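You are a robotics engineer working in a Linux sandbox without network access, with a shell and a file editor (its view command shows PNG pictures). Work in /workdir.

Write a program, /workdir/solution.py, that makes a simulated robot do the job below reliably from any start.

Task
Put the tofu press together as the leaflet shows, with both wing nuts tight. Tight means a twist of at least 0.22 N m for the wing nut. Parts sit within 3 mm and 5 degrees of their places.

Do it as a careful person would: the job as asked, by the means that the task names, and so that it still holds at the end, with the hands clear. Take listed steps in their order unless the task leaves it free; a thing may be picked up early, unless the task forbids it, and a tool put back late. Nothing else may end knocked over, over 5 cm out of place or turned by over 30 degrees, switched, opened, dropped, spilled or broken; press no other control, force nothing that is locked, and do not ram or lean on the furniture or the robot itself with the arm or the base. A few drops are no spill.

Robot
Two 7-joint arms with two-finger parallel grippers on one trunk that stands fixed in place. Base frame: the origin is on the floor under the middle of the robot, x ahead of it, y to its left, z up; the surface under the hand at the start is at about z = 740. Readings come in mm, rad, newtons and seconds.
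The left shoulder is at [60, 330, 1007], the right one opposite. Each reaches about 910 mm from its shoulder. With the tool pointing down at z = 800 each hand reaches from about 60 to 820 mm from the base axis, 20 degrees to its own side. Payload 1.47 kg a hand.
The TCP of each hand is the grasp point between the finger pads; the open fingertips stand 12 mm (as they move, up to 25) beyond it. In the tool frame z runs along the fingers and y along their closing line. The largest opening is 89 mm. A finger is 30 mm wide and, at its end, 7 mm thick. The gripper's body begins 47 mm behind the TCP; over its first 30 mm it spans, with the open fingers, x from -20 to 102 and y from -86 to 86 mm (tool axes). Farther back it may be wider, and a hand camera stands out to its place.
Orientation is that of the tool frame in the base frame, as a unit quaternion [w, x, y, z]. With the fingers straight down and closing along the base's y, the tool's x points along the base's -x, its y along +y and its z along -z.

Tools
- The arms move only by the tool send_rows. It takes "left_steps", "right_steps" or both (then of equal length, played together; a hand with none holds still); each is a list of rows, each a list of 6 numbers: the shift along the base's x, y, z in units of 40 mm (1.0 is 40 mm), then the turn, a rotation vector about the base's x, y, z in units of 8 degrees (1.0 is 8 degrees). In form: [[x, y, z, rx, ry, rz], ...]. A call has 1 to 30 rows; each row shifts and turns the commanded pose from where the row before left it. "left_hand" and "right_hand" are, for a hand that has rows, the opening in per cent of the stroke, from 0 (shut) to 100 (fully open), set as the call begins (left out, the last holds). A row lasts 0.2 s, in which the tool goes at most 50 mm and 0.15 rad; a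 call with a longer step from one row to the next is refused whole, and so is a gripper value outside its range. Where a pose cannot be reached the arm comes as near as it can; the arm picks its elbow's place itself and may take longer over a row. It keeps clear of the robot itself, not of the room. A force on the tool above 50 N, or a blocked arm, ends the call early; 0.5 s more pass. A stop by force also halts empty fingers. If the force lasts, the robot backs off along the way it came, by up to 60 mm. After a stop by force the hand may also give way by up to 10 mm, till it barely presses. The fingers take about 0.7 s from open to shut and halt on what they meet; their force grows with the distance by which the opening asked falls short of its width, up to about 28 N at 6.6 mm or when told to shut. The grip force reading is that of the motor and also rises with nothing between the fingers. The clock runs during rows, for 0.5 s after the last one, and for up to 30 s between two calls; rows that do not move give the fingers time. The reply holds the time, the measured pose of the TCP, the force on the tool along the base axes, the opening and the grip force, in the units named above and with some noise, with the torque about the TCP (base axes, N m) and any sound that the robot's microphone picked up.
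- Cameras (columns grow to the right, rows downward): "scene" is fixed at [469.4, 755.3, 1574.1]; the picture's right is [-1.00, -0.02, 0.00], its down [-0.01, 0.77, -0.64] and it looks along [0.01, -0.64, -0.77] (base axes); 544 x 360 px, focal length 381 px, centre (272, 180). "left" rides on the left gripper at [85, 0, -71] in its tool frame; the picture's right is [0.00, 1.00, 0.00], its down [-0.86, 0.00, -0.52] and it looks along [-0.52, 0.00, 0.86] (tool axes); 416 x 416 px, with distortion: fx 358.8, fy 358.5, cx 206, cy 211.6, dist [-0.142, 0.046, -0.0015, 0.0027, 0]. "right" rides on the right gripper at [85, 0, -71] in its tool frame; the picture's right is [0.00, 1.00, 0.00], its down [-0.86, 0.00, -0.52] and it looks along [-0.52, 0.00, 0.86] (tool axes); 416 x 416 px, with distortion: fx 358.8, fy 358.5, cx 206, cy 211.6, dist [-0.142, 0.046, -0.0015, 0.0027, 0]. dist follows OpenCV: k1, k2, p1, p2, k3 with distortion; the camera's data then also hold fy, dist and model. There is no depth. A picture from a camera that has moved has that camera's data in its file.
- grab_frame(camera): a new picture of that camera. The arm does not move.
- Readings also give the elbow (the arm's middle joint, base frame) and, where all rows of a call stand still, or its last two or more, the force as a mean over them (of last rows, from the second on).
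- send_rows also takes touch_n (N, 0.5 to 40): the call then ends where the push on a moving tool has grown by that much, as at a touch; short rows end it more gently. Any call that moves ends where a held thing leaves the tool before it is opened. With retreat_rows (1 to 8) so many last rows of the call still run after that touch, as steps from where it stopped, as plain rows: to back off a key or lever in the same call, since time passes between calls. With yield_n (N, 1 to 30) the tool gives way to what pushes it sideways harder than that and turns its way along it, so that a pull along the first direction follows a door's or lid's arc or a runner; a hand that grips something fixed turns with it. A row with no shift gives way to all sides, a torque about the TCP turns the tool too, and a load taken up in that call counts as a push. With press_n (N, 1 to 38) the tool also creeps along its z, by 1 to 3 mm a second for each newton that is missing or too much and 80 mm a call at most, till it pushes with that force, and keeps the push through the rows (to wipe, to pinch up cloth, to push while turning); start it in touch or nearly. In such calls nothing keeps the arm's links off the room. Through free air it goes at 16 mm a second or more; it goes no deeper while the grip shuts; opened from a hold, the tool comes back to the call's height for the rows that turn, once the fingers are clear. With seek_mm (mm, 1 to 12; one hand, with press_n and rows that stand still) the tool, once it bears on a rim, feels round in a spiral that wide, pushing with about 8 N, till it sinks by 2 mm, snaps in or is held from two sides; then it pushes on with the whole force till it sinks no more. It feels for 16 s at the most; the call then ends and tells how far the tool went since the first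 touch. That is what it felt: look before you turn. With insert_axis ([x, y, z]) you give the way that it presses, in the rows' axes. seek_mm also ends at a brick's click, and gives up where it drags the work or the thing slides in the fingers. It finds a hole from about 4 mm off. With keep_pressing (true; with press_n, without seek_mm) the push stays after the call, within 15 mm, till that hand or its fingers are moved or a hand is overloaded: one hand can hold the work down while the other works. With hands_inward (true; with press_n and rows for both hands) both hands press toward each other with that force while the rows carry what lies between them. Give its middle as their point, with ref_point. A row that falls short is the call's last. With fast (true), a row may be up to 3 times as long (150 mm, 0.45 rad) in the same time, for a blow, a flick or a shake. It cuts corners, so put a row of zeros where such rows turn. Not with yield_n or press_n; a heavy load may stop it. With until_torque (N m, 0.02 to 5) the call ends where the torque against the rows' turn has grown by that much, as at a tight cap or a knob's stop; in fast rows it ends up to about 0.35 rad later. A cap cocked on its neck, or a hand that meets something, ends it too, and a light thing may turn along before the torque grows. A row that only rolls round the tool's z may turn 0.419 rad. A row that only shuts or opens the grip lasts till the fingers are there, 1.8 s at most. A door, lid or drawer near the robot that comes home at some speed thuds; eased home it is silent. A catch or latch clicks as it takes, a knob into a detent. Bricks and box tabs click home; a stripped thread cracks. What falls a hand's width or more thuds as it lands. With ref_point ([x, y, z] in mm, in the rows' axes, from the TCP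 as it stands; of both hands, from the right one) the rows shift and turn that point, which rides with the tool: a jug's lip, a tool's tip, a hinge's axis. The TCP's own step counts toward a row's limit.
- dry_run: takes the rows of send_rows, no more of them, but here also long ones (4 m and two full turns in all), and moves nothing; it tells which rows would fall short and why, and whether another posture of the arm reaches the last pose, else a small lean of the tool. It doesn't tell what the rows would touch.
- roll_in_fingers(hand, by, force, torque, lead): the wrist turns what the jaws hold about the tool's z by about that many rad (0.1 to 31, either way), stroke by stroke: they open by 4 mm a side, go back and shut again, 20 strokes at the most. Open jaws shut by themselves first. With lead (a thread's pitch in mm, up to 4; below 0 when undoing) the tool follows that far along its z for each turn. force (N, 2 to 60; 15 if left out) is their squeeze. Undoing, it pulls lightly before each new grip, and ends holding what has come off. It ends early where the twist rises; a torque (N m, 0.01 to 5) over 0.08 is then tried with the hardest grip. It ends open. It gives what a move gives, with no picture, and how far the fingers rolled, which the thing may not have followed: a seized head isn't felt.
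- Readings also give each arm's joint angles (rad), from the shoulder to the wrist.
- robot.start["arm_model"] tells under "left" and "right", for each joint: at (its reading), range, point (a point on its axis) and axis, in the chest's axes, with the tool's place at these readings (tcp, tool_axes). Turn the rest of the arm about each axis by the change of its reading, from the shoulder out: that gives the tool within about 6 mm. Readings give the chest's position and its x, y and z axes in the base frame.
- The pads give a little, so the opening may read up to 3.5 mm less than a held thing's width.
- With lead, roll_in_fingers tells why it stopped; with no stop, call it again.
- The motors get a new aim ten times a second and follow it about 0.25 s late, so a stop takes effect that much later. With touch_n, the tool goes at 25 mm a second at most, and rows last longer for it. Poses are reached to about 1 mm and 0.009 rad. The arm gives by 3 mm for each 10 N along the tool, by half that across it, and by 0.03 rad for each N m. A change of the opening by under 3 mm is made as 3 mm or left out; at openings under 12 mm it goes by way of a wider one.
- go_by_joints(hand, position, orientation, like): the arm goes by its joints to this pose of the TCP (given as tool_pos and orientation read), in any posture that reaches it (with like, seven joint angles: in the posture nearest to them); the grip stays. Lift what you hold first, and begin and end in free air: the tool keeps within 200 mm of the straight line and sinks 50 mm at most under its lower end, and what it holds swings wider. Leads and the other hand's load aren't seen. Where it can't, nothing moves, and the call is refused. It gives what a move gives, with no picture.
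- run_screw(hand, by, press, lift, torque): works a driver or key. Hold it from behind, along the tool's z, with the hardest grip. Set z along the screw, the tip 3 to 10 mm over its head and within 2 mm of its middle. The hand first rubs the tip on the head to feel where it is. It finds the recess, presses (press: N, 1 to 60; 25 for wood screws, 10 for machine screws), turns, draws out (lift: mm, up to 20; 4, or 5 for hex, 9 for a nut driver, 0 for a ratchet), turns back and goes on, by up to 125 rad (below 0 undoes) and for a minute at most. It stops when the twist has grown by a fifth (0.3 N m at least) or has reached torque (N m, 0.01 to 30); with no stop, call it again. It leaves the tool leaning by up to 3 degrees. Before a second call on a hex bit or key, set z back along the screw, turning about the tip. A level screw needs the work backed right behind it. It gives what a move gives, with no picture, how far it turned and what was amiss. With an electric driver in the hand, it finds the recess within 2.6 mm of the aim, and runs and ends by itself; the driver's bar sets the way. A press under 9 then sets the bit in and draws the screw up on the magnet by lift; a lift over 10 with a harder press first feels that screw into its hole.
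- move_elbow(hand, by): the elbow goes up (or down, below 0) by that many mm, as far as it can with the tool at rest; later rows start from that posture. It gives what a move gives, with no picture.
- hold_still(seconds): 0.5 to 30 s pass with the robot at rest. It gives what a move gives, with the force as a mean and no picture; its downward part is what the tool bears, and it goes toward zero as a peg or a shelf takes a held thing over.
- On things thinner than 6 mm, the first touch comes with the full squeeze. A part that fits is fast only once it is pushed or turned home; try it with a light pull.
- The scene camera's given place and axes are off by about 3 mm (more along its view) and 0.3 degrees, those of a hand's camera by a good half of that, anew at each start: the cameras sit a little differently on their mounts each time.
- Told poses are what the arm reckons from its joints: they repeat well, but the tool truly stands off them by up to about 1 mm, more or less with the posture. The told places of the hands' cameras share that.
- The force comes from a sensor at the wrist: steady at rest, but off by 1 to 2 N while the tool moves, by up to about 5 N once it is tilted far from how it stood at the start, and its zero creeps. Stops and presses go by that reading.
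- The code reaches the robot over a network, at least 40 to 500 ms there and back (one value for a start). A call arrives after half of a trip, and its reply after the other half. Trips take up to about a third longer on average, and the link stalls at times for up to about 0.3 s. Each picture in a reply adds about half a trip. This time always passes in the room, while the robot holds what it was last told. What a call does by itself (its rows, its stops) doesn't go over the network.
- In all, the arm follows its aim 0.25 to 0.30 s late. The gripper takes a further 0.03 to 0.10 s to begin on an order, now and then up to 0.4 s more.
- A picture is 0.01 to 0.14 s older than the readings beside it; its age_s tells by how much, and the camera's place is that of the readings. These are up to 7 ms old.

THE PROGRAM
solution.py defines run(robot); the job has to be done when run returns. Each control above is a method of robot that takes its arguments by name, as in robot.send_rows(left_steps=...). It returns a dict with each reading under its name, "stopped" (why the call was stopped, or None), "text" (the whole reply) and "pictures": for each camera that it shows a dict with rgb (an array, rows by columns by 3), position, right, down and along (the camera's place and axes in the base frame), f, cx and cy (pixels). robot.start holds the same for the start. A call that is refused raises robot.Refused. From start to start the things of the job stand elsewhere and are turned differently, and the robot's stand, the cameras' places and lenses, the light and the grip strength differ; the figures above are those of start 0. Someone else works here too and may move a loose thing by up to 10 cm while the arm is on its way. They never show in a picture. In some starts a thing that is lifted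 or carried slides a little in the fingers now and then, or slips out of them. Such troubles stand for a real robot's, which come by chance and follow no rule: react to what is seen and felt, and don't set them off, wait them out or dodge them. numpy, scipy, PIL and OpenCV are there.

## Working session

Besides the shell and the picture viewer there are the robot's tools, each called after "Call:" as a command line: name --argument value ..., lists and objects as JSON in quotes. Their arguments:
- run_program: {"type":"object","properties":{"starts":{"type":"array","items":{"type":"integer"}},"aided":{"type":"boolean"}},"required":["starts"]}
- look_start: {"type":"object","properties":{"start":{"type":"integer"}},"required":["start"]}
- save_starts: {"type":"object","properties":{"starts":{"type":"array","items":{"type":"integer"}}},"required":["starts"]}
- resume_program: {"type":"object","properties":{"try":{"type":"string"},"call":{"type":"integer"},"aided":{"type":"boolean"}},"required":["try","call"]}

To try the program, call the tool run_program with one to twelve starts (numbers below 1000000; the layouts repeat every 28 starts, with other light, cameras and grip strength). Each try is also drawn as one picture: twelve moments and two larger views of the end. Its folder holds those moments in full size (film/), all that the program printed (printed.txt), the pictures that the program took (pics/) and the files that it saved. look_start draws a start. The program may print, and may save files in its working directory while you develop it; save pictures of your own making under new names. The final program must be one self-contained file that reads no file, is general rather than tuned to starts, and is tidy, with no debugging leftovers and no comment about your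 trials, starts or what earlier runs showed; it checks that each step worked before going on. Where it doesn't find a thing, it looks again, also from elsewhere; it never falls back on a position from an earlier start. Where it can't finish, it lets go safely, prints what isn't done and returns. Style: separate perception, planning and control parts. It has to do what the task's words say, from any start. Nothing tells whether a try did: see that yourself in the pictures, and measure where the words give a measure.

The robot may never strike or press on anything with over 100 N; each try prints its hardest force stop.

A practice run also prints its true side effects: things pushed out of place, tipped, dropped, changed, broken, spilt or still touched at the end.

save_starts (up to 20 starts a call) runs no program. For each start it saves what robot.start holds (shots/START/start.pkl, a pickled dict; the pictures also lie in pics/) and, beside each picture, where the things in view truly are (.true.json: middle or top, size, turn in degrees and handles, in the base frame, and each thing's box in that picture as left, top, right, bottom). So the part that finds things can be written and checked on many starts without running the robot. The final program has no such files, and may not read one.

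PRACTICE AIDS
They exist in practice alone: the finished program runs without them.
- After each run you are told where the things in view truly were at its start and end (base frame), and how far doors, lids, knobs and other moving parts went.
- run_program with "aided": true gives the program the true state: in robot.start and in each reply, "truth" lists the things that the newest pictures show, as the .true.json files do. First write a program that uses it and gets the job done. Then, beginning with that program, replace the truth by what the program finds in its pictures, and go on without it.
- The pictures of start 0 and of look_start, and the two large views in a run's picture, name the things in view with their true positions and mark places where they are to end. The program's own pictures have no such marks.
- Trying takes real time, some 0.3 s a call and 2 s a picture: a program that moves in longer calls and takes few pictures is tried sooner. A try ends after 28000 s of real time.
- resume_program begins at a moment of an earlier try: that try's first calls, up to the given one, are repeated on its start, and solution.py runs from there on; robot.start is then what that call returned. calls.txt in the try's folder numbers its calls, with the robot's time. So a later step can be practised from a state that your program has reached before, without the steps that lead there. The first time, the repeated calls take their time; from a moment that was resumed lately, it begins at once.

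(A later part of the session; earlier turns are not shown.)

```bash
cd /workdir && cat src/a_geom.py src/b_shapes.py src/c_models.py
```

```text
import contextlib
import copy
import functools
import itertools

import cv2
import numpy as np
from scipy import ndimage, optimize
from scipy.spatial.transform import Rotation

# ======================================================================================
# Geometry.  Poses are 4x4 matrices; lengths are mm; angles are degrees unless named rad.
# ======================================================================================
X, Y, Z = np.eye(3)
DOWN = np.diag([-1.0, 1.0, -1.0])


def unit(v):
    v = np.asarray(v, float)
    return v / np.maximum(np.linalg.norm(v, axis=-1, keepdims=True), 1e-12)


def expm(rotvec):
    return Rotation.from_rotvec(rotvec).as_matrix()


def logm(R):
    return Rotation.from_matrix(R).as_rotvec()


def turn(axis, degrees):
    return expm(unit(axis) * np.radians(degrees))


def swing(a, b):
    """The shortest rotation that takes direction a to direction b."""
    a, b = unit(a), unit(b)
    axis = np.cross(a, b)
    if np.linalg.norm(axis) < 1e-9:
        axis = np.cross(a, X if abs(a[0]) < 0.9 else Y)
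    return expm(unit(axis) * np.arccos(np.clip(a @ b, -1, 1)))


def angle(a, b):
    return np.degrees(np.arccos(np.clip(unit(a) @ unit(b), -1, 1)))


def pose(p=(0, 0, 0), R=None):
    T = np.eye(4)
    T[:3, 3] = p
    if R is not None:
        T[:3, :3] = R
    return T


def inv(T):
    return pose(-T[:3, :3].T @ T[:3, 3], T[:3, :3].T)


def apply(T, points):
    return np.asarray(points, float) @ T[:3, :3].T + T[:3, 3]


def shifted(T, by):
    return pose(T[:3, 3] + by, T[:3, :3])


def raised(T, by):
    return shifted(T, by * Z)


def nudged(T, step):
    """T moved by step[:3] and turned about its own origin by the rotation vector step[3:]."""
    return pose(T[:3, 3] + step[:3], expm(step[3:]) @ T[:3, :3])


def offset(A, B):
    """The step that takes pose A to pose B."""
    return np.r_[B[:3, 3] - A[:3, 3], logm(B[:3, :3] @ A[:3, :3].T)]


def gap(A, B):
    """Distance and angle between two poses."""
    step = offset(A, B)
    return np.linalg.norm(step[:3]), np.degrees(np.linalg.norm(step[3:]))


def heading(T):
    return np.degrees(np.arctan2(T[1, 0], T[0, 0]))


def orthonormal(M):
    u, _, vt = np.linalg.svd(M)
    return u @ vt


# ======================================================================================
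# Models of the kit and of the hand.  A part's x is its long side, its z is up as assembled.
# ======================================================================================
class Shape:
    """A rigid body: boxes that fill it, and points along its edges with the faces that meet there."""

    def __init__(self, colour=None, spacing=3.0):
        self.colour, self.spacing = colour, spacing
        self.frames, self.halves = np.zeros((0, 4, 4)), np.zeros((0, 3))
        self.edge, self.tangent, self.face_a, self.face_b = np.zeros((4, 0, 3))
        self.smooth, self.inner = np.zeros((2, 0), bool)

    def box(self, low, high, frame=np.eye(4)):
        low, high = np.array(low, float), np.array(high, float)
        self.frames = np.append(self.frames, [frame @ pose((low + high) / 2)], 0)
        self.halves = np.append(self.halves, [np.abs(high - low) / 2], 0)
        return self

    def rod(self, radius, low, high, at=(0, 0), n=6):
        a, b = radius * np.cos(np.pi / 2 / n), radius * np.sin(np.pi / 2 / n)
        for i in range(n):
            self.box([-a, -b, low], [a, b, high], pose([*at, 0], turn(Z, 180 * i / n)))
        return self

    def line(self, a, b, face_a, face_b, smooth=False, inner=False):
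        n = max(1, round(np.linalg.norm(b - a) / self.spacing))
        self.edge = np.vstack([self.edge, a + np.outer((np.arange(n) + 0.5) / n, b - a)])
        self.tangent = np.vstack([self.tangent, [unit(b - a)] * n])
        self.face_a = np.vstack([self.face_a, [face_a] * n])
        self.face_b = np.vstack([self.face_b, [face_b] * n])
        self.smooth = np.append(self.smooth, [smooth] * n)
        self.inner = np.append(self.inner, [inner] * n)

    def prism(self, outline, low, high, frame=np.eye(4), knob=False):
        """The edges of an anticlockwise outline drawn out along the frame's z; a knob is rounded and has no foot."""
        R = frame[:3, :3]
        lower, upper = (apply(frame, np.c_[outline, np.full(len(outline), z)]) for z in (low, high))
        sides = unit(np.cross(np.roll(lower, -1, 0) - lower, upper - lower))
        for i, side in enumerate(sides):
            j = (i + 1) % len(outline)
            self.line(upper[i], upper[j], R[:, 2], side, smooth=knob)
            if not knob:
                self.line(lower[i], lower[j], -R[:, 2], side)
            if np.cross(side, sides[j]) @ R[:, 2] > 0:
                self.line(lower[j], upper[j], side, sides[j], smooth=knob or side @ sides[j] > 0.6)
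        return self

    def opening(self, outline, height, facing=1):
        """The rim of a hole or groove in a face that looks up (or down)."""
        rim = np.c_[outline, np.full(len(outline), height)]
        for a, b in zip(rim, np.roll(rim, -1, 0)):
            self.line(a, b, facing * Z, unit(np.cross(Z, b - a)), inner=True)
        return self

    def bore(self, radius, at, low, high):
        rim = circle(radius, at, 12)
        return self.opening(rim, high).opening(rim, low, -1)

    def add(self, other, T=np.eye(4), grow=0.0):
        """Take in the boxes of another shape."""
        self.frames = np.append(self.frames, T @ other.frames, 0)
        self.halves = np.append(self.halves, other.halves + grow, 0)
        return self

    def corners(self):
        signs = np.array(list(itertools.product((-1, 1), repeat=3)))
        return np.array([apply(F, signs * h) for F, h in zip(self.frames, self.halves)])

    def skin(self, spacing):
        """Points all over the boxes."""
        points = []
        for F, h in zip(self.frames, self.halves):
            grid = np.stack(np.meshgrid(*[np.linspace(-e, e, int(2 * e / spacing) + 2) for e in h]), -1).reshape(-1, 3)
            points.append(apply(F, grid[(np.abs(grid) > h - 1e-6).any(1)]))
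        points = np.vstack(points)
        return points[Solids([(self, np.eye(4))]).distance(points) > -0.5]


class Solids:
    """The boxes of several placed shapes, for distances and lines of sight."""

    def __init__(self, placed):
        placed = list(placed)
        frames = np.concatenate([T @ s.frames for s, T in placed] + [np.zeros((0, 4, 4))])
        self.halves = np.concatenate([s.halves for s, _ in placed] + [np.zeros((0, 3))])
        self.R, self.p = frames[:, :3, :3], frames[:, :3, 3]

    def distance(self, points, reach=60.0):
        """Signed distance of each point from the nearest box, counted up to reach."""
        flat = points.reshape(-1, 3)
        best = np.full(len(flat), reach)
        spans = (np.abs(self.R) @ self.halves[..., None])[..., 0] + reach
        near = ((self.p + spans > flat.min(0)) & (self.p - spans < flat.max(0))).all(1)
        for R, p, h in zip(self.R[near], self.p[near], self.halves[near]):
            out = np.abs(R.T @ flat.T - (p @ R)[:, None]) - h[:, None]
            best = np.minimum(best, np.sqrt((np.maximum(out, 0) ** 2).sum(0)) + np.minimum(out.max(0), 0))
        return best.reshape(points.shape[:-1])

    def clearance(self, shape, poses, reach=30.0):
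        """For each pose of a shape, how far it is at least from all the boxes, counted up to reach."""
        F = np.asarray(poses)[:, None] @ shape.frames
        centres, radii = F[..., :3, 3], np.linalg.norm(shape.halves, axis=1)
        best = np.full(len(F), reach)
        for B, p, h in zip(self.R, self.p, self.halves):
            outside = np.maximum(np.abs((centres - p) @ B) - h, 0)
            i, j = np.nonzero((outside ** 2).sum(2) < (radii + reach) ** 2)
            if len(i):
                own, d = F[i, j, :3, :3].transpose(0, 2, 1) @ B, (centres[i, j] - p) @ B
                crossed = np.cross(own[:, :, None], np.eye(3)).reshape(-1, 9, 3)
                axes = np.concatenate([own, np.broadcast_to(np.eye(3), own.shape), unit(crossed + 1e-7)], 1)
                spans = np.abs(axes) @ h + (np.abs(axes @ own.transpose(0, 2, 1)) * shape.halves[j, None]).sum(2)
                np.minimum.at(best, i, (np.abs(axes @ d[..., None])[..., 0] - spans).max(1))
        return best

    def hides(self, points, eye, grow=0.0, lead=0.4):
        """Which points lie behind some box as seen from the eye."""
        if not len(self.p) or not len(points):
            return np.zeros(len(points), bool)
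        rays = points - eye
        length = np.linalg.norm(rays, axis=1)
        origin = np.einsum("bij,bi->bj", self.R, eye - self.p)[..., None]
        way = self.R.transpose(0, 2, 1) @ (rays / length[:, None]).T
        scale = 1 / np.where(np.abs(way) < 1e-9, 1e-9, way)
        middle, spread = -origin * scale, (self.halves[..., None] + grow) * np.abs(scale)
        enter, leave = (middle - spread).max(1), (middle + spread).min(1)
        return ((enter < leave) & (enter < length - lead) & (enter > 0)).any(0)


def circle(radius, at=(0, 0), n=20):
    a = np.arange(n) * 2 * np.pi / n
    return at + radius / np.cos(np.pi / n) ** 0.7 * np.c_[np.cos(a), np.sin(a)]


def rectangle(a, b, at=(0, 0)):
    return at + np.array([[-a, -b], [a, -b], [a, b], [-a, b]], float)


TABLE_Z = 740.0                 # a first guess; the level is measured from the press base
MAT_HALF, MAT_THICKNESS = (420.0, 160.0), 14.0
BASE_THICKNESS, LEAFLET_HEIGHT = 22.0, 320.0
BASE_TOP = MAT_THICKNESS + BASE_THICKNESS
ROD_X, ROD_TOP = 125.0, 117.0   # from the middle of the base's top face
THREAD_PITCH, GROOVE_DEPTH = 1.25, 8.0
STROKE = 89.0
HALF_TURN = [np.eye(3), turn(Z, 180)]
ON_EDGE = pose(R=turn(X, 90))


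class Kind:
    """A sort of part: its shape, the turns that leave it alike, and the ways it may lie."""

    def __init__(self, name, shape, ups, step, symmetry=HALF_TURN, is_round=False, perches=(0,)):
        self.name, self.shape, self.ups, self.step = name, shape, unit(ups), step
        self.symmetry, self.is_round, self.perches = symmetry, is_round, perches
        self.corners = shape.corners().reshape(-1, 3)
        self.radius = np.linalg.norm(self.corners, axis=1).max()
        self.small = self.radius < 30
        self.skin = shape.skin(min(9.0, self.radius / 3.5))

    def attitudes(self, askew=False):
        """Rotations that cover the ways in which such a part may lie: by itself or, askew, on other things."""
        count, found = int(np.clip(self.radius * 0.7, 18, 90)) // 2 * 2, []
        rolled = [turn(axis, a) @ Z for axis in (X, Y)[:1 + (self.radius < 60)] for a in range(0, 181, 18)]
        for up in rolled if askew and not self.small else self.ups:
            alike = any(np.allclose(S @ up, up) for S in self.symmetry[1:])
            yaws = np.arange(count // 2 if alike else count) * 360 / count
            found += [turn(Z, a) @ swing(up, Z) for a in (yaws[:1] if alike and self.is_round else yaws)]
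        return np.array(found)

    def nearest(self, T, like):
        """The pose that looks the same as T and is turned most like the other."""
        R = max((T[:3, :3] @ S for S in self.symmetry), key=lambda R: np.trace(R.T @ like[:3, :3]))
        if self.is_round:
            axis = R[:, 2] * np.sign(R[:, 2] @ like[:3, 2] + 1e-9)
            R = swing(like[:3, 2], axis) @ like[:3, :3]
        return pose(T[:3, 3], R)


def leaning(*tilts, count=4):
    """Directions that lean from z by these angles, all round half of the compass."""
    return [turn(Z, 180 * i / count) @ turn(Y, t) @ Z for t in tilts for i in range(count)]


def slab(shape, a, b, low, high):
    return shape.box([-a, -b, low], [a, b, high]).prism(rectangle(a, b), low, high)


def wall_shape(length, height, notches, frame):
    a, h, floor = length / 2, height / 2, height / 2 - 27.3
    shape = Shape("light").box([-a, -h, -5], [a, floor, 5], frame)
    outline, end = [(-a, -h), (a, -h), (a, h)], a
    for x in notches:
        side = [(6.9, h), (5.55, h - 2.6), (5.55, floor)]
        outline += [(x + u, v) for u, v in side] + [(x - u, v) for u, v in side[::-1]]
        shape.box([x + 6, floor, -5], [end, h, 5], frame)
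        end = x - 6
    return shape.box([-a, floor, -5], [end, h, 5], frame).prism(outline + [(-a, h)], -5, 5, frame)


def base_shape():
    shape = Shape("dark", 5).box([-150, -70, -BASE_THICKNESS], [150, 70, 0]).prism(rectangle(149.9, 69.9), -19, 0)
    for k in (-1, 1):
        shape.opening(rectangle(100.7, 5.6, (0, 35 * k)), 0)
        shape.box([k * ROD_X - 3.6, -3.6, 0], [k * ROD_X + 3.6, 3.6, ROD_TOP])
        shape.box([k * ROD_X - 7, -7, 0], [k * ROD_X + 7, 7, 6])
    return shape


def plate_shape():
    shape = slab(Shape("white", 4), 83, 29, -4, 4)
    return shape.bore(3.5, (39, 0), -4, 4).bore(3.5, (-39, 0), -4, 4)


def lid_shape():
    shape = slab(Shape("light", 2.5), 33, 29, -37, -25).box([-17.5, -10, -25], [17.5, 10, 37])
    return shape.prism(rectangle(17.5, 9.8), -25, 36.6, knob=True)


def bar_shape():
    shape = slab(Shape("dark", 4), 144.9, 14.9, -9, 9)
    return shape.bore(4.75, (ROD_X, 0), -9, 9).bore(4.75, (-ROD_X, 0), -9, 9)


def washer_shape():
    return Shape("white", 2).rod(12.4, -4, 4).prism(circle(12.35, n=32), -3.85, 3.85).bore(4.8, (0, 0), -3.85, 3.85)


def nut_shape():
    shape = Shape("brass", 1.5).rod(7.5, -11, -0.2, n=4).prism(circle(7.6), -11, -0.2).bore(4.6, (0, 0), -11, -0.2)
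    wing = [(7, -8.8), (19, -3), (21, 7), (20.3, 9.6), (18, 11), (13.5, 11), (11.5, 9.8), (7, 1)]
    for R in HALF_TURN:
        frame = pose(R=R) @ ON_EDGE
        shape.prism(wing, -1.75, 1.75, frame)
        shape.box([6, -4, -1.75], [19, 1, 1.75], frame).box([12, 0, -1.75], [20, 10.3, 1.75], frame)
    return shape


EITHER_FACE = HALF_TURN + [turn(X, 180), turn(Y, 180)]
BASE = Kind("press base", base_shape(), [Z], 12)
PLATE = Kind("drain plate", plate_shape(), [Z], 7, EITHER_FACE, perches=(7, 0))
LONG_WALL = Kind("long wall", wall_shape(200, 68, (78, 0, -78), ON_EDGE), [Z, Y], 6)
SHORT_WALL = Kind("short wall", wall_shape(114, 52, (35, -35), inv(ON_EDGE)), [Z, Y], 5)
LID = Kind("pressing lid", lid_shape(), [Z, *leaning(19), turn(X, 73) @ Z, turn(Y, 76) @ Z], 7)
BAR = Kind("press bar", bar_shape(), [Z, Y, turn(X, 25) @ Z, turn(X, 60) @ Z], 7, EITHER_FACE)
WASHER = Kind("nylon washer", washer_shape(), [Z, *leaning(30, 55, 90, count=1)], 3, EITHER_FACE, is_round=True)
NUT = Kind("wing nut", nut_shape(), [Z, -Z, *leaning(30, 150), *leaning(60, 90, 120, count=6)], 3)
MAT = slab(Shape("mat", 12), *MAT_HALF, -MAT_THICKNESS, 0)
TABLE = Shape().box([-1500, -1500, -60], [1500, 1500, 0])


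def rack_shape(kind):
    """The blocks or rails that hold a part of this kind at first, in the part's frame."""
    x, y, low, high = {PLATE: (60, 39, -11, -4), LONG_WALL: (70, 14, -34, -23), SHORT_WALL: (49, 14, -26, -15)}[kind]
    shape = Shape()
    for k in (-1, 1):
        for near, far in [(-y, y)] if kind is PLATE else [(5.5, y), (-y, -5.5)]:
            shape.box([k * x - 7, near, low], [k * x + 7, far, high])
    return shape


def fingertip(width):
    """How far the fingertips stand beyond the TCP at this opening."""
    return np.sqrt(55 ** 2 - (width / 2 - 9) ** 2) - 30


def finger_shape(width):
    shape, w, tip = Shape(), width / 2, fingertip(width)
    for k in (-1, 1):
        shape.box([-15.5, k * w, tip - 40], [15.5, k * (w + 7), tip])
        shape.box([-9, k * (w + 7), tip - 45], [9, k * (w + 14), tip - 9])
        shape.box([-14, k * (0.8 * w + 3), tip - 72], [14, k * (w + 18), tip - 40])
        shape.box([-8, k * (w + 18), tip - 80], [8, k * (w + 34), tip - 47])
        shape.box([-8, k * (w + 34), tip - 88], [8, k * (0.8 * w + 53), tip - 59])
    return shape


def pad_outline(width):
    """The edges of the open fingers that their camera sees against the room."""
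    shape, w, tip = Shape("black", 1.5), width / 2, fingertip(width)
    for k in (-1, 1):
        shape.line(np.array([11, k * w, tip - 1]), np.array([-10, k * w, tip - 1]), -k * Y, Z)
        shape.line(np.array([-14.5, k * w, tip - 6]), np.array([-14.5, k * w, tip - 26]), -k * Y, -X)
        for _ in range(4):
            shape.line(np.array([14.3, k * (w + 2.5), tip]), np.array([14.3, k * (w + 5.5), tip]), X, Z)
    return shape


def body_shape():
    shape = Shape().box([-22, -52, -75], [29, 52, -45]).box([-33, -52, -125], [36, 52, -75])
    shape.box([-39, -48, -185], [39, 48, -125]).box([-50, -50, -290], [50, 50, -185])
    shape.box([-57, -18, -119], [-33, 18, -81])
    return shape.box([74, -15, -98], [113, 15, -64]).box([36, -6, -126], [74, 6, -92])


def hand_shape(width):
    """The whole hand, its body with a margin."""
    return finger_shape(width).add(body_shape(), grow=2.0)


class Seat:
    """Where a part belongs on the base, how far above that it meets its guides, and how far above it is safely in."""

    def __init__(self, kind, at, entry, inside, yaw=0):
        self.kind, self.pose, self.entry, self.inside = kind, pose(at, turn(Z, yaw)), entry, inside


SEATS = [Seat(PLATE, (0, 0, 4), 6.5, 2.2),
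         *[Seat(LONG_WALL, (0, y, 26), 16, 2.2) for y in (35, -35)],
         *[Seat(SHORT_WALL, (x, 0, 34), 24.7, 3, 90) for x in (78, 0, -78)],
         *[Seat(LID, (x, 0, 45), 52, 4) for x in (39, -39)],
         Seat(BAR, (0, 0, 91), 35, 4),
         *[Seat(WASHER, (x, 0, 104), 17, 11) for x in (ROD_X, -ROD_X)],
         *[Seat(NUT, (x, 0, 119), 9, 8.3) for x in (ROD_X, -ROD_X)]]
```

```bash
cd /workdir && cat src/d_vision.py src/e_scene.py
```

```text
# ======================================================================================
# Perception: pictures, material colours, fitting shapes to edges, searching for parts.
# ======================================================================================
# Colours of the materials against the mat's: log(R/G), log(G/B), log(G); middles and spreads.
SWATCHES = {
    "mat": [((0.00, 0.00, -0.05), (0.04, 0.03, 0.25)), ((0.00, 0.04, -0.7), (0.05, 0.05, 0.3))],
    "table": [((0.35, 0.00, -0.15), (0.02, 0.025, 0.22)), ((0.35, 0.02, -0.7), (0.03, 0.035, 0.25))],
    "dark": [((0.49, -0.01, -0.35), (0.04, 0.04, 0.2)), ((0.51, 0.12, -1.15), (0.07, 0.07, 0.25))],
    "light": [((0.44, 0.28, -0.25), (0.035, 0.05, 0.22)), ((0.35, 0.15, 0.35), (0.06, 0.04, 0.15)),
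              ((0.22, 0.05, 0.4), (0.045, 0.045, 0.12))],
    "brass": [((0.33, 0.9, -0.8), (0.13, 0.22, 0.35)), ((0.39, 0.52, 0.05), (0.05, 0.08, 0.22)),
              ((0.29, 0.35, 0.35), (0.06, 0.05, 0.18)), ((0.18, 0.55, -0.55), (0.1, 0.13, 0.25))],
    "white": [((0.21, -0.17, 0.5), (0.03, 0.04, 0.18)), ((0.21, -0.1, 0.0), (0.045, 0.04, 0.25))],
    "black": [((0.26, -0.11, -1.15), (0.035, 0.045, 0.3))],
}
SIZE = 480
CENTRE = SIZE / 2


class Lens:
    """A hand's camera: how to straighten its pictures, and how it truly sits on the tool."""

    def __init__(self, picture, tool):
        self.f = float(picture["f"])
        told = np.array([[self.f, 0, picture["cx"]], [0, picture.get("fy", self.f), picture["cy"]], [0, 0, 1]])
        ideal = np.array([[self.f, 0, CENTRE], [0, self.f, CENTRE], [0, 0, 1]])
        bend = np.array(picture.get("dist", np.zeros(5)), float)
        self.maps = cv2.initUndistortRectifyMap(told, bend, None, ideal, (SIZE, SIZE), cv2.CV_32FC1)
        rows, columns = picture["rgb"].shape[:2]
        self.valid = (self.maps[0] > 3) & (self.maps[0] < columns - 4) & (self.maps[1] > 3) & (self.maps[1] < rows - 4)
        self.mount = inv(tool) @ self.told_pose(picture)
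        self.error = np.zeros(6)
        self.mat_colour = np.array([118.0, 143.0, 113.0])

    @staticmethod
    def told_pose(picture):
        return pose(picture["position"], orthonormal(np.array([picture[k] for k in ("right", "down", "along")]).T))

    def balance(self, rgb):
        """The mat's colour in this picture, or as last seen."""
        r, g, b = small = rgb[::4, ::4].reshape(-1, 3).T + 4.0
        green = (g > 1.08 * r) & (g > b) & (g > 50) & (b > 0.72 * r)
        if green.sum() > 300:
            self.mat_colour = np.median(small[:, green], 1)
        return self.mat_colour


class View:
    """One straightened picture, with the place of its camera, of the fingers in it and of the other hand."""

    def __init__(self, lens, picture, tool, width, other_hand=()):
        self.lens, self.told, self.tool = lens, Lens.told_pose(picture), tool
        self.fingers, self.pads = (finger_shape(width), tool), pad_outline(width)
        self.hands = [self.fingers, *other_hand]
        self.balance = lens.balance(picture["rgb"])
        self.image = cv2.remap(picture["rgb"].astype(np.float32), *lens.maps, cv2.INTER_CUBIC).clip(0, 255)
        self.shares = {}
        self.place()

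    def place(self, shift=(0.0, 0.0, 0.0)):
        self.shift = np.array(shift)
        self.pose = shifted(self.told @ nudged(np.eye(4), self.lens.error), shift)
        self.eye, self.to_camera = self.pose[:3, 3], inv(self.pose)

    def project(self, points):
        c = apply(self.to_camera, points)
        return CENTRE + self.lens.f * c[..., :2] / np.maximum(c[..., 2:], 5)

    def at(self, layer, points):
        """A layer's values where these points show; the layer's corner value stands for outside."""
        u = np.clip(self.project(points) + 0.5, 0, SIZE - 1).astype(int)
        return layer[u[..., 1], u[..., 0]]

    def glare(self):
        """How far each pixel is burnt out, from 0 to 1; light wood is the likeliest to be."""
        return np.clip((self.image[..., :2].min(2) - 218) / 18, 0, 1)

    def share(self, material):
        """How likely each pixel is to show this material, from 0 to 255."""
        if not self.shares:
            logs = np.log((cv2.GaussianBlur(self.image, (0, 0), 0.7) + 4) / self.balance.astype(np.float32))
            tones = [logs[..., 0] - logs[..., 1], logs[..., 1] - logs[..., 2], logs[..., 1]]
            odds = {name: sum((1 + sum(((t - m) / s) ** 2 for t, m, s in zip(tones, middle, spread)) / 6) ** -4.5
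                              / float(np.prod(spread) * len(swatches)) for middle, spread in swatches)
                    for name, swatches in SWATCHES.items()}
            total = sum(odds.values()) + 1e-3
            odds["light"] = np.maximum(odds["light"], 0.65 * self.glare() * total)
            self.shares.update({name: (255 * o / total * self.lens.valid).astype(np.uint8) for name, o in odds.items()})
        return self.shares[material]

    def outline(self, placed, grow=0):
        """The pixels that these placed shapes cover."""
        mask = np.zeros((SIZE, SIZE), np.uint8)
        for shape, T in placed:
            for corners in self.project(apply(T, shape.corners())):
                hull = cv2.convexHull((corners.clip(-4000, 4000) * 8).astype(np.int32))
                cv2.fillConvexPoly(mask, hull, 1, cv2.LINE_8, 3)
        return (cv2.dilate(mask, np.ones((2 * grow + 1,) * 2, np.uint8)) if grow else mask) > 0

    def evidence(self, material, known):
        """For each pixel, from -1 to 1, whether it shows a not yet known thing of this material."""
        share = self.share(material).astype(np.float32)
        if material == "brass":
            share = share + 0.3 * self.share("light")
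        elif material == "light":
            share = share + 0.5 * self.share("brass")
        layer = np.maximum(share / 127.5, self.glare()).astype(np.float32) - 1
        others = self.outline([(s, T) for s, T in known if s.colour not in (material, None)], 1)
        layer[others] = np.clip(layer[others], -0.3, 0.3 if material == "brass" else 1)
        layer[self.outline([(s, T) for s, T in known if s.colour in (material, None)] + [self.fingers], 2)] = 0
        return layer * self.lens.valid


class EdgeMatch:
    """The edges of a placed shape that a view should show, each paired with an edge in the picture."""

    def __init__(self, shape, T, view, blockers, reach):
        R, points = T[:3, :3], apply(T, shape.edge)
        sight = unit(view.eye - points) @ R
        a, b = (shape.face_a * sight).sum(1), (shape.face_b * sight).sum(1)
        rim = ((a > 0) != (b > 0)) & ~shape.inner
        shown = np.where(shape.inner, a > 0.15, rim | ((np.minimum(a, b) > 0.06) & ~shape.smooth))
        i = np.flatnonzero(shown & view.at(view.lens.valid, points))
        i = i[~Solids([(shape, T)]).hides(points[i], view.eye, -0.2, 1.5)]
        i = i[~Solids(view.hands * (shape.colour != "black")).hides(points[i], view.eye, 1.0)]
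        i = i[~blockers.hides(points[i], view.eye, 0.3, 2.5)]
        self.view, self.local, self.rim, self.count = view, shape.edge[i], rim[i], len(i)
        self.normal, self.target = np.zeros((2, self.count, 2))
        self.trust, self.support = np.zeros((2, self.count))
        if self.count:
            spot = view.project(points[i])
            along = unit(view.project(points[i] + 0.1 * shape.tangent[i] @ R.T) - spot)
            outward = view.project(points[i] + 0.1 * (shape.face_a[i] + shape.face_b[i]) @ R.T) - spot
            self.normal = along[:, ::-1] * [1, -1]
            self.normal *= np.where((self.normal * outward).sum(1) < 0, -1, 1)[:, None]
            onto_a = ((view.project(points[i] - 0.1 * shape.face_b[i] @ R.T) - spot) * self.normal).sum(1)
            more_lit = (shape.face_a[i] - shape.face_b[i]) @ R[2]
            brighter = np.sign(onto_a * more_lit) * (np.abs(more_lit) > 0.5) * ~self.rim * (shape.colour != "brass")
            self.scan(spot, along, shape.colour, shape.inner[i], brighter, reach)

    def scan(self, spot, along, material, inner, brighter, reach):
        """Look across each edge for the best step in colour; faces that look up are the brighter ones."""
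        steps = np.arange(-reach - 3, reach + 3.01, 0.5)
        line = spot[:, None] + steps[:, None] * self.normal[:, None]

        def sample(layer, aside=0.0, how=cv2.INTER_LINEAR):
            grid = (line + aside * along[:, None]).astype(np.float32)
            return cv2.remap(layer, grid[..., 0], grid[..., 1], how)

        colour = sum(sample(self.view.image, k, cv2.INTER_CUBIC) for k in (-1, 0, 1)) / 3
        change = colour[:, 6:-4] - colour[:, 4:-6]
        hue = change - change.mean(2, keepdims=True)
        slope = np.sqrt((change ** 2).sum(2) + 8 * (hue ** 2).sum(2))
        peak = (slope[:, 1:-1] >= slope[:, 2:]) & (slope[:, 1:-1] >= slope[:, :-2])
        strength = slope[:, 1:-1] / (slope[:, 1:-1] + 6 + 0.1 * colour[:, 6:-6].mean(2))
        own = sample(self.view.share(material)) / 255
        inside = np.maximum(own[:, 1:-11], own[:, 3:-9])
        outside = np.minimum(own[:, 11:-1], own[:, 9:-3])
        fits = np.where(self.rim[:, None], (0.3 + 0.7 * inside) * (1 - 0.4 * outside),
                        0.3 + 0.5 * np.where(inner[:, None], np.maximum(inside, outside), (inside + outside) / 2))
        fits = fits * np.where(change[:, 1:-1].sum(2) * brighter[:, None] < 0, 0.35, 1)
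        steps = steps[6:-6]
        merit = peak * strength ** 2 * fits * (sample(self.view.lens.valid.astype(np.uint8))[:, 6:-6] > 0)
        k, n = (merit * np.exp(-(steps / (0.75 * reach)) ** 2 / 2)).argmax(1), np.arange(self.count)
        before, here, after = slope[n, k], slope[n, k + 1], slope[n, k + 2]
        away = steps[k] + np.clip(0.25 * (after - before) / np.maximum(2 * here - before - after, 1e-3), -0.5, 0.5)
        self.target = spot + away[:, None] * self.normal
        self.trust = np.minimum(1, 2.5 * merit[n, k])
        self.support = self.trust * np.exp(-(away / 0.9) ** 2 / 2)

    def terms(self, T, reach):
        """Normal equations for steps of the shape, the view and the lens; outlines may look fat or thin."""
        points = apply(T, self.local)
        c = apply(self.view.to_camera, points)
        miss = ((self.target - self.view.project(points)) * self.normal).sum(1)
        pull = np.c_[self.normal, -(self.normal * c[:, :2]).sum(1) / c[:, 2]] * self.view.lens.f / c[:, 2:]
        world = pull @ self.view.pose[:3, :3].T
        rows = np.c_[world, np.cross(points - T[:3, 3], world), -world, -pull, -np.cross(c, pull), miss]
        weights = self.trust / (1 + (miss / (0.35 * reach)) ** 2) ** 2 * min(1.0, (2 / reach) ** 2)
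        fat = (weights * self.rim) @ rows
        return rows.T @ (rows * weights[:, None]) - np.outer(fat, fat) / (weights @ self.rim + 0.4 ** -2)


def doubt(shift, spin, R=np.eye(3)):
    """The weight of a belief in a pose: spreads in mm and degrees, along and about the axes R."""
    spreads = np.r_[np.broadcast_to(shift, 3), np.radians(np.broadcast_to(spin, 3))]
    axes = np.kron(np.eye(2), R)
    return axes @ np.diag(spreads ** -2.0) @ axes.T


class Fit:
    """A shape, a belief in its pose (which may go with a carrier's), and what pictures make of it."""

    def __init__(self, shape, guess, belief, start=None, carrier=None):
        self.shape, self.guess, self.belief, self.carrier = shape, guess, belief, carrier
        self.pose = guess if start is None else start
        self.count, self.quality, self.spread = 0, 0.0, None

    def expected(self):
        return self.carrier.pose @ inv(self.carrier.guess) @ self.guess if self.carrier else self.guess


def belief_terms(fits, size):
    """The normal equations of the beliefs alone."""
    H, g = np.zeros((size, size)), np.zeros(size)
    for i, fit in enumerate(fits):
        J = np.eye(6, size, 6 * i)
        if fit.carrier:
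            k = 6 * fits.index(fit.carrier)
            J[:, k:k + 6] = -np.eye(6)
            J[:3, k + 3:k + 6] = np.cross(np.eye(3), fit.pose[:3, 3] - fit.carrier.pose[:3, 3])
        H += J.T @ fit.belief @ J
        g += J.T @ fit.belief @ offset(fit.pose, fit.expected())
    return H, g


def adjust(fits, views, known, reaches=(8, 5, 3, 2, 1.5), slack=0.4, calibrate=False):
    """Move shapes, and the views within their slack, until the shapes' edges lie on the pictures' edges."""
    views, n = [copy.copy(v) for v in views], 6 * len(fits)
    size = n + 3 * len(views) + 6
    firmness = np.r_[np.repeat(np.broadcast_to(slack, len(views)) ** -2.0, 3),
                     np.diag(doubt((1.5, 1.5, 3), 0.2)) * (1 if calibrate else 1e6)]

    def match(reach):
        blockers = [Solids(known + [(f.shape, f.pose) for f in fits if f is not fit]) for fit in fits]
        return [(i, j, EdgeMatch(fit.shape, fit.pose, view, blockers[i], reach))
                for i, fit in enumerate(fits) for j, view in enumerate(views)]

    for reach in reaches:
        matches = [m for m in match(reach) if m[2].count]
        pads = [EdgeMatch(v.pads, shifted(v.tool, v.shift), v, Solids([]), 1.5 * reach) for v in views * calibrate]
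        for _ in range(3):
            H, g = belief_terms(fits, size)
            for view, edges in zip(views, pads):
                terms = edges.terms(shifted(view.tool, view.shift), 1.5 * reach) / len(views)
                H[-6:, -6:] += terms[9:-1, 9:-1]
                g[-6:] += terms[9:-1, -1]
            H[n:, n:] += np.diag(firmness)
            g[n:] -= firmness * np.concatenate([v.shift for v in views] + [views[0].lens.error * calibrate])
            for i, j, edges in matches:
                terms = edges.terms(fits[i].pose, reach)
                k = np.r_[6 * i:6 * i + 6, n + 3 * j:n + 3 * j + 3, size - 6:size]
                H[np.ix_(k, k)] += terms[:-1, :-1]
                g[k] += terms[:-1, -1]
            step = np.linalg.solve(H, g)
            for i, fit in enumerate(fits):
                fit.pose = nudged(fit.pose, step[6 * i:6 * i + 6])
            if calibrate:
                views[0].lens.error = views[0].lens.error + step[-6:]
            for j, view in enumerate(views):
                view.place(view.shift + step[n + 3 * j:n + 3 * j + 3])
    matches, spread = match(1.5), np.linalg.inv(H)
    for i, fit in enumerate(fits):
        own = [edges for k, _, edges in matches if k == i]
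        fit.count = sum(edges.count for edges in own)
        fit.quality = sum(edges.support.sum() for edges in own) / (fit.count + 10)
        fit.spread = spread[6 * i:6 * i + 6, 6 * i:6 * i + 6]
    return fits[0]


def covered(layer, view, corners):
    """The sum of a layer over the pixels that these boxes cover, in square mm at their distance."""
    spots = view.project(corners)
    low = np.clip(spots.min((0, 1)), 0, SIZE - 1).astype(int)
    high = np.clip(spots.max((0, 1)) + 2, 1, SIZE).astype(int)
    patch = layer[low[1]:high[1], low[0]:high[0]]
    if not patch.size:
        return 0.0
    mask = np.zeros(patch.shape, np.uint8)
    for box in ((spots - low).clip(-4000, 4000) * 8).astype(np.int32):
        cv2.fillConvexPoly(mask, cv2.convexHull(box), 1, cv2.LINE_8, 3)
    return float(patch[mask > 0].sum()) * (np.linalg.norm(corners.mean((0, 1)) - view.eye) / view.lens.f) ** 2


def best_apart(positions, rotations, scores, spacing, degrees, count):
    """Indices of the best scores, leaving out those that lie much as a better one does."""
    left, chosen = np.argsort(-scores), []
    while len(left) and len(chosen) < count:
        chosen.append(left[0])
        alike = np.einsum("nij,ij->n", rotations[left], rotations[left[0]]) > 1 + 2 * np.cos(np.radians(degrees))
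        left = left[~(alike & (np.linalg.norm(positions[left] - positions[left[0]], axis=1) < spacing))]
    return np.array(chosen, int)


def leaders(positions, scores, each):
    """Indices of the best scores, with at most so many from each 50 mm square."""
    cells = (positions[:, :2] // 50) @ [1, 1000]
    order = np.lexsort((-scores, cells))
    order = order[np.arange(len(order)) - np.searchsorted(cells[order], cells[order]) < each]
    return order[np.argsort(-scores[order])]


class Search:
    """Looks in several views for parts of one kind that lie on the ground beside the known things."""

    def __init__(self, kind, views, known, ground, askew=False, covered_by=()):
        self.kind, self.views, self.ground, self.known, self.askew = kind, views, ground, known, askew
        self.layers = [v.evidence(kind.shape.colour, known) * (1 - sum(v.share(c) / 255 for c in covered_by))
                       for v in views]
        if kind.shape.colour == "white":
            for view, layer in zip(views, self.layers):
                labels = ndimage.label(ndimage.binary_opening(layer > 0, iterations=2))[0]
                largest = 12 * (kind.radius * view.lens.f / (view.eye[2] - TABLE_Z - 20)) ** 2
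                layer[(np.bincount(labels.ravel()) > largest)[labels] & (labels > 0)] = 0
        self.boxes, self.attitudes = kind.shape.corners(), kind.attitudes(askew)
        self.feet = kind.corners[np.unique((kind.corners @ self.attitudes[:, 2].T).argsort(0)[:4])]

    def rest_height(self, spots, R):
        feet = self.feet @ R.T
        return (self.ground(spots[..., None, :] + feet[:, :2]) - feet[:, 2]).max(-1)

    def cover(self, T, layers=None):
        placed = apply(T, self.boxes)
        return sum(covered(layer, v, placed) for v, layer in zip(self.views, layers or self.layers))

    def spots(self, low, high):
        """Places between low and high where the views show something of the part's colour."""
        axes = [np.arange(a, b + 1, self.kind.step) for a, b in zip(low, high)]
        spots = np.stack(np.meshgrid(*axes), -1).reshape(-1, 2)
        grown = [cv2.dilate(layer, np.ones((7, 7), np.uint8)) for layer in self.layers]
        lifts = np.unique(np.round(-(self.feet @ self.attitudes[:, 2].T).min(0) / 8) * 8)
        heat = np.max([sum(v.at(g, np.c_[spots, self.ground(spots) + lift]) for v, g in zip(self.views, grown))
                       for lift in lifts], 0)
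        return spots[np.argsort(-heat)[:min(500000 // len(self.attitudes), (heat > 0.5).sum())]]

    def guesses(self, spots, count):
        """Rough poses over these spots that cover the most evidence, no one place getting all of them."""
        kind = self.kind
        at = np.vstack([np.c_[spots, self.rest_height(spots, R)] for R in self.attitudes])
        R, scores = np.repeat(self.attitudes, len(spots), 0), 0
        order = np.random.default_rng(0).permutation(len(kind.skin))
        for probes, each, keep in ((order[:8], 2500, 20000), (order[8:70], 400, 3000)):
            points = at[:, None] + 0.85 * kind.skin[probes] @ R.transpose(0, 2, 1)
            scores = scores + sum(v.at(layer, points).sum(1) for v, layer in zip(self.views, self.layers))
            best = leaders(at, scores, each)[:keep]
            at, R, scores = at[best], R[best], scores[best]
        best = best_apart(at, R, scores, 1.5 * kind.step, min(25, 700 / kind.radius), 600)
        best = best[leaders(at[best], scores[best], 40)[:200]]
        at, R = at[best], R[best]
        scores = np.array([self.cover(pose(p, r)) for p, r in zip(at, R)])
        best = best_apart(at, R, scores, max(3 * kind.step, 0.4 * kind.radius), 35, 60)
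        best = best[leaders(at[best], scores[best], 5 if kind.small else 2)[:count]]
        return [pose(at[i], R[i]) for i in best if scores[i] > 0]

    def climb(self, T):
        """Slide and turn a pose on the ground to where it covers the most evidence."""
        best, size = self.cover(T), float(self.kind.step)
        for _ in range(25):
            before = best
            long = unit(T[:3, 0] * [1, 1, 0] + 1e-6 * X)
            for way in (np.r_[long, 0, 0, 0], np.r_[np.cross(Z, long), 0, 0, 0], np.r_[0, 0, 0, Z / self.kind.radius]):
                for sign in (1, -1):
                    trial = nudged(T, sign * size * way)
                    trial[2, 3] = self.rest_height(trial[:2, 3], trial[:3, :3])
                    score = self.cover(trial)
                    if score > best:
                        T, best = trial, score
                        break
            size /= 2 if best == before else 1
            if size < 0.7:
                break
        return T

    def examine(self, guess):
        """The fit near a guess, with how purely it covers evidence."""
        shape = self.kind.shape
        views = [v for v in self.views if v.at(v.lens.valid, apply(guess, self.kind.skin)).mean() > 0.2]
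        tilt = 1 if np.abs(guess[2, :3]).max() > 0.999 and not (self.kind.small or self.askew) else 10
        views = views or self.views
        rough = adjust([Fit(shape, guess, doubt((5, 5, 0.3 * tilt), (tilt, tilt, 10)))], views, self.known, (6, 4))
        fit = adjust([Fit(shape, rough.pose, doubt((5, 5, 2), 10))], views, self.known, (4, 3, 2, 2))
        fit.purity = self.purity(fit.pose)
        return fit

    def purity(self, T):
        """How far the pixels that a part at T would cover have its colour, from -1 to 1."""
        return self.cover(T) / (self.cover(T, [np.abs(layer) for layer in self.layers]) + 120)

    def run(self, low, high, count=10):
        """The fits found between low and high, the best borne out first."""
        spots = self.spots(low, high)
        fits = [self.examine(self.climb(T)) for T in self.guesses(spots, count)] if len(spots) else []
        fits = [f for f in fits if f.purity > 0.1 and f.count > 25]
        return sorted(fits, key=lambda f: -f.quality)


class Part:
    """One part of the kit: loose at a pose, or on its seat at a pose relative to the base."""

    def __init__(self, kind, T):
        self.kind, self.pose = kind, T
        self.seat = self.on_base = None
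        self.held = self.inspected = self.run_down = False
        self.failed = []

    def blame(self, arm, grip):
        """What it costs to take this part much as in an attempt that failed."""
        return sum(15 * (np.linalg.norm(offset(hold, grip.hold) * [1, 1, 1, 30, 30, 30]) < 12) + 2 * (side is arm)
                   for side, hold in self.failed)


class Scene:
    """What is known of the table and of everything on it."""

    def __init__(self):
        self.table_z, self.base, self.mat = TABLE_Z, None, None
        self.parts, self.racks, self.walls, self.bumps = [], [], [], []
        self.unexplored = [(Shape().box([150, -900, 0], [1200, 900, 165]).box([680, -900, 0], [1200, 900, 270]),
                            pose([0, 0, TABLE_Z]))]

    def loose(self, kind):
        return [p for p in self.parts if p.kind is kind and not p.seat]

    def missing(self, kind):
        return sum(seat.kind is kind for seat in SEATS) - sum(part.kind is kind for part in self.parts)

    def seated(self, kind=None):
        return [p for p in self.parts if p.seat and kind in (None, p.kind)]

    def free_seats(self, kind):
        return [seat for seat in SEATS if seat.kind is kind and all(p.seat is not seat for p in self.parts)]

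    def settle(self, part, seat, T):
        """Note that a part seen at T is on its seat; a nut keeps its height on the rod and its turn."""
        part.seat, part.on_base, found = seat, seat.pose, inv(self.base) @ T
        if part.kind is NUT:
            part.on_base = pose([*seat.pose[:2, 3], found[2, 3]], turn(Z, heading(found)))
        self.move_base(self.base)

    def move_base(self, T):
        self.base = T
        for part in self.seated():
            part.pose = T @ part.on_base

    def table_frame(self):
        """A frame on the mat under the base: y along the base and to the left, x away from the robot."""
        along = self.base[:3, 0] * np.sign(self.base[1, 0])
        return pose(self.base[:3, 3] - BASE_THICKNESS * Z, np.array([np.cross(along, Z), along, Z]).T)

    def things(self, without=()):
        """The placed shapes of the kit and its racks."""
        base = [(BASE.shape, self.base)] if self.base is not None and BASE not in without else []
        return base + self.racks + [(p.kind.shape, p.pose) for p in self.parts if not (p.held or p in without)]

    def has_room(self, kind, T, without=()):
        """Whether a part at T would keep out of the known things."""
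        return (Solids(self.things(without) + self.walls).distance(apply(T, 0.8 * kind.skin)) < 0).mean() < 0.1

    def floor(self):
        return [(TABLE, pose([0, 0, self.table_z]))] + ([(MAT, self.mat)] if self.mat is not None else [])

    def obstacles(self, without=(), more=()):
        return Solids(self.things(without) + self.floor() + self.walls + self.unexplored + self.bumps + list(more))

    def ground(self, with_press=True):
        """A function that gives the height of what a loose part could lie on."""
        if self.mat is None:
            return lambda spots: np.full(spots.shape[:-1], self.table_z + MAT_THICKNESS)
        heights = np.full((1300, 1800), self.table_z, np.float32)
        press = [(Shape().box([-150, -70, -1], [150, 70, 0]), self.base)]
        press += [(p.kind.shape, p.pose) for p in self.seated()]
        boxes = [c for shape, T in [(MAT, self.mat)] + press * with_press for c in apply(T, shape.corners())]
        for corners in sorted(boxes, key=lambda c: c[:, 2].max()):
            hull = cv2.convexHull((8 * (corners[:, 1::-1] + [900, 0])).astype(np.int32))
            cv2.fillConvexPoly(heights, hull, float(np.sort(corners[:, 2])[4:].mean()), cv2.LINE_8, 3)

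        def height(spots):
            cell = np.clip(spots + [0.5, 900.5], 0, [1299, 1799]).astype(int)
            return heights[cell[..., 0], cell[..., 1]]

        return height
```

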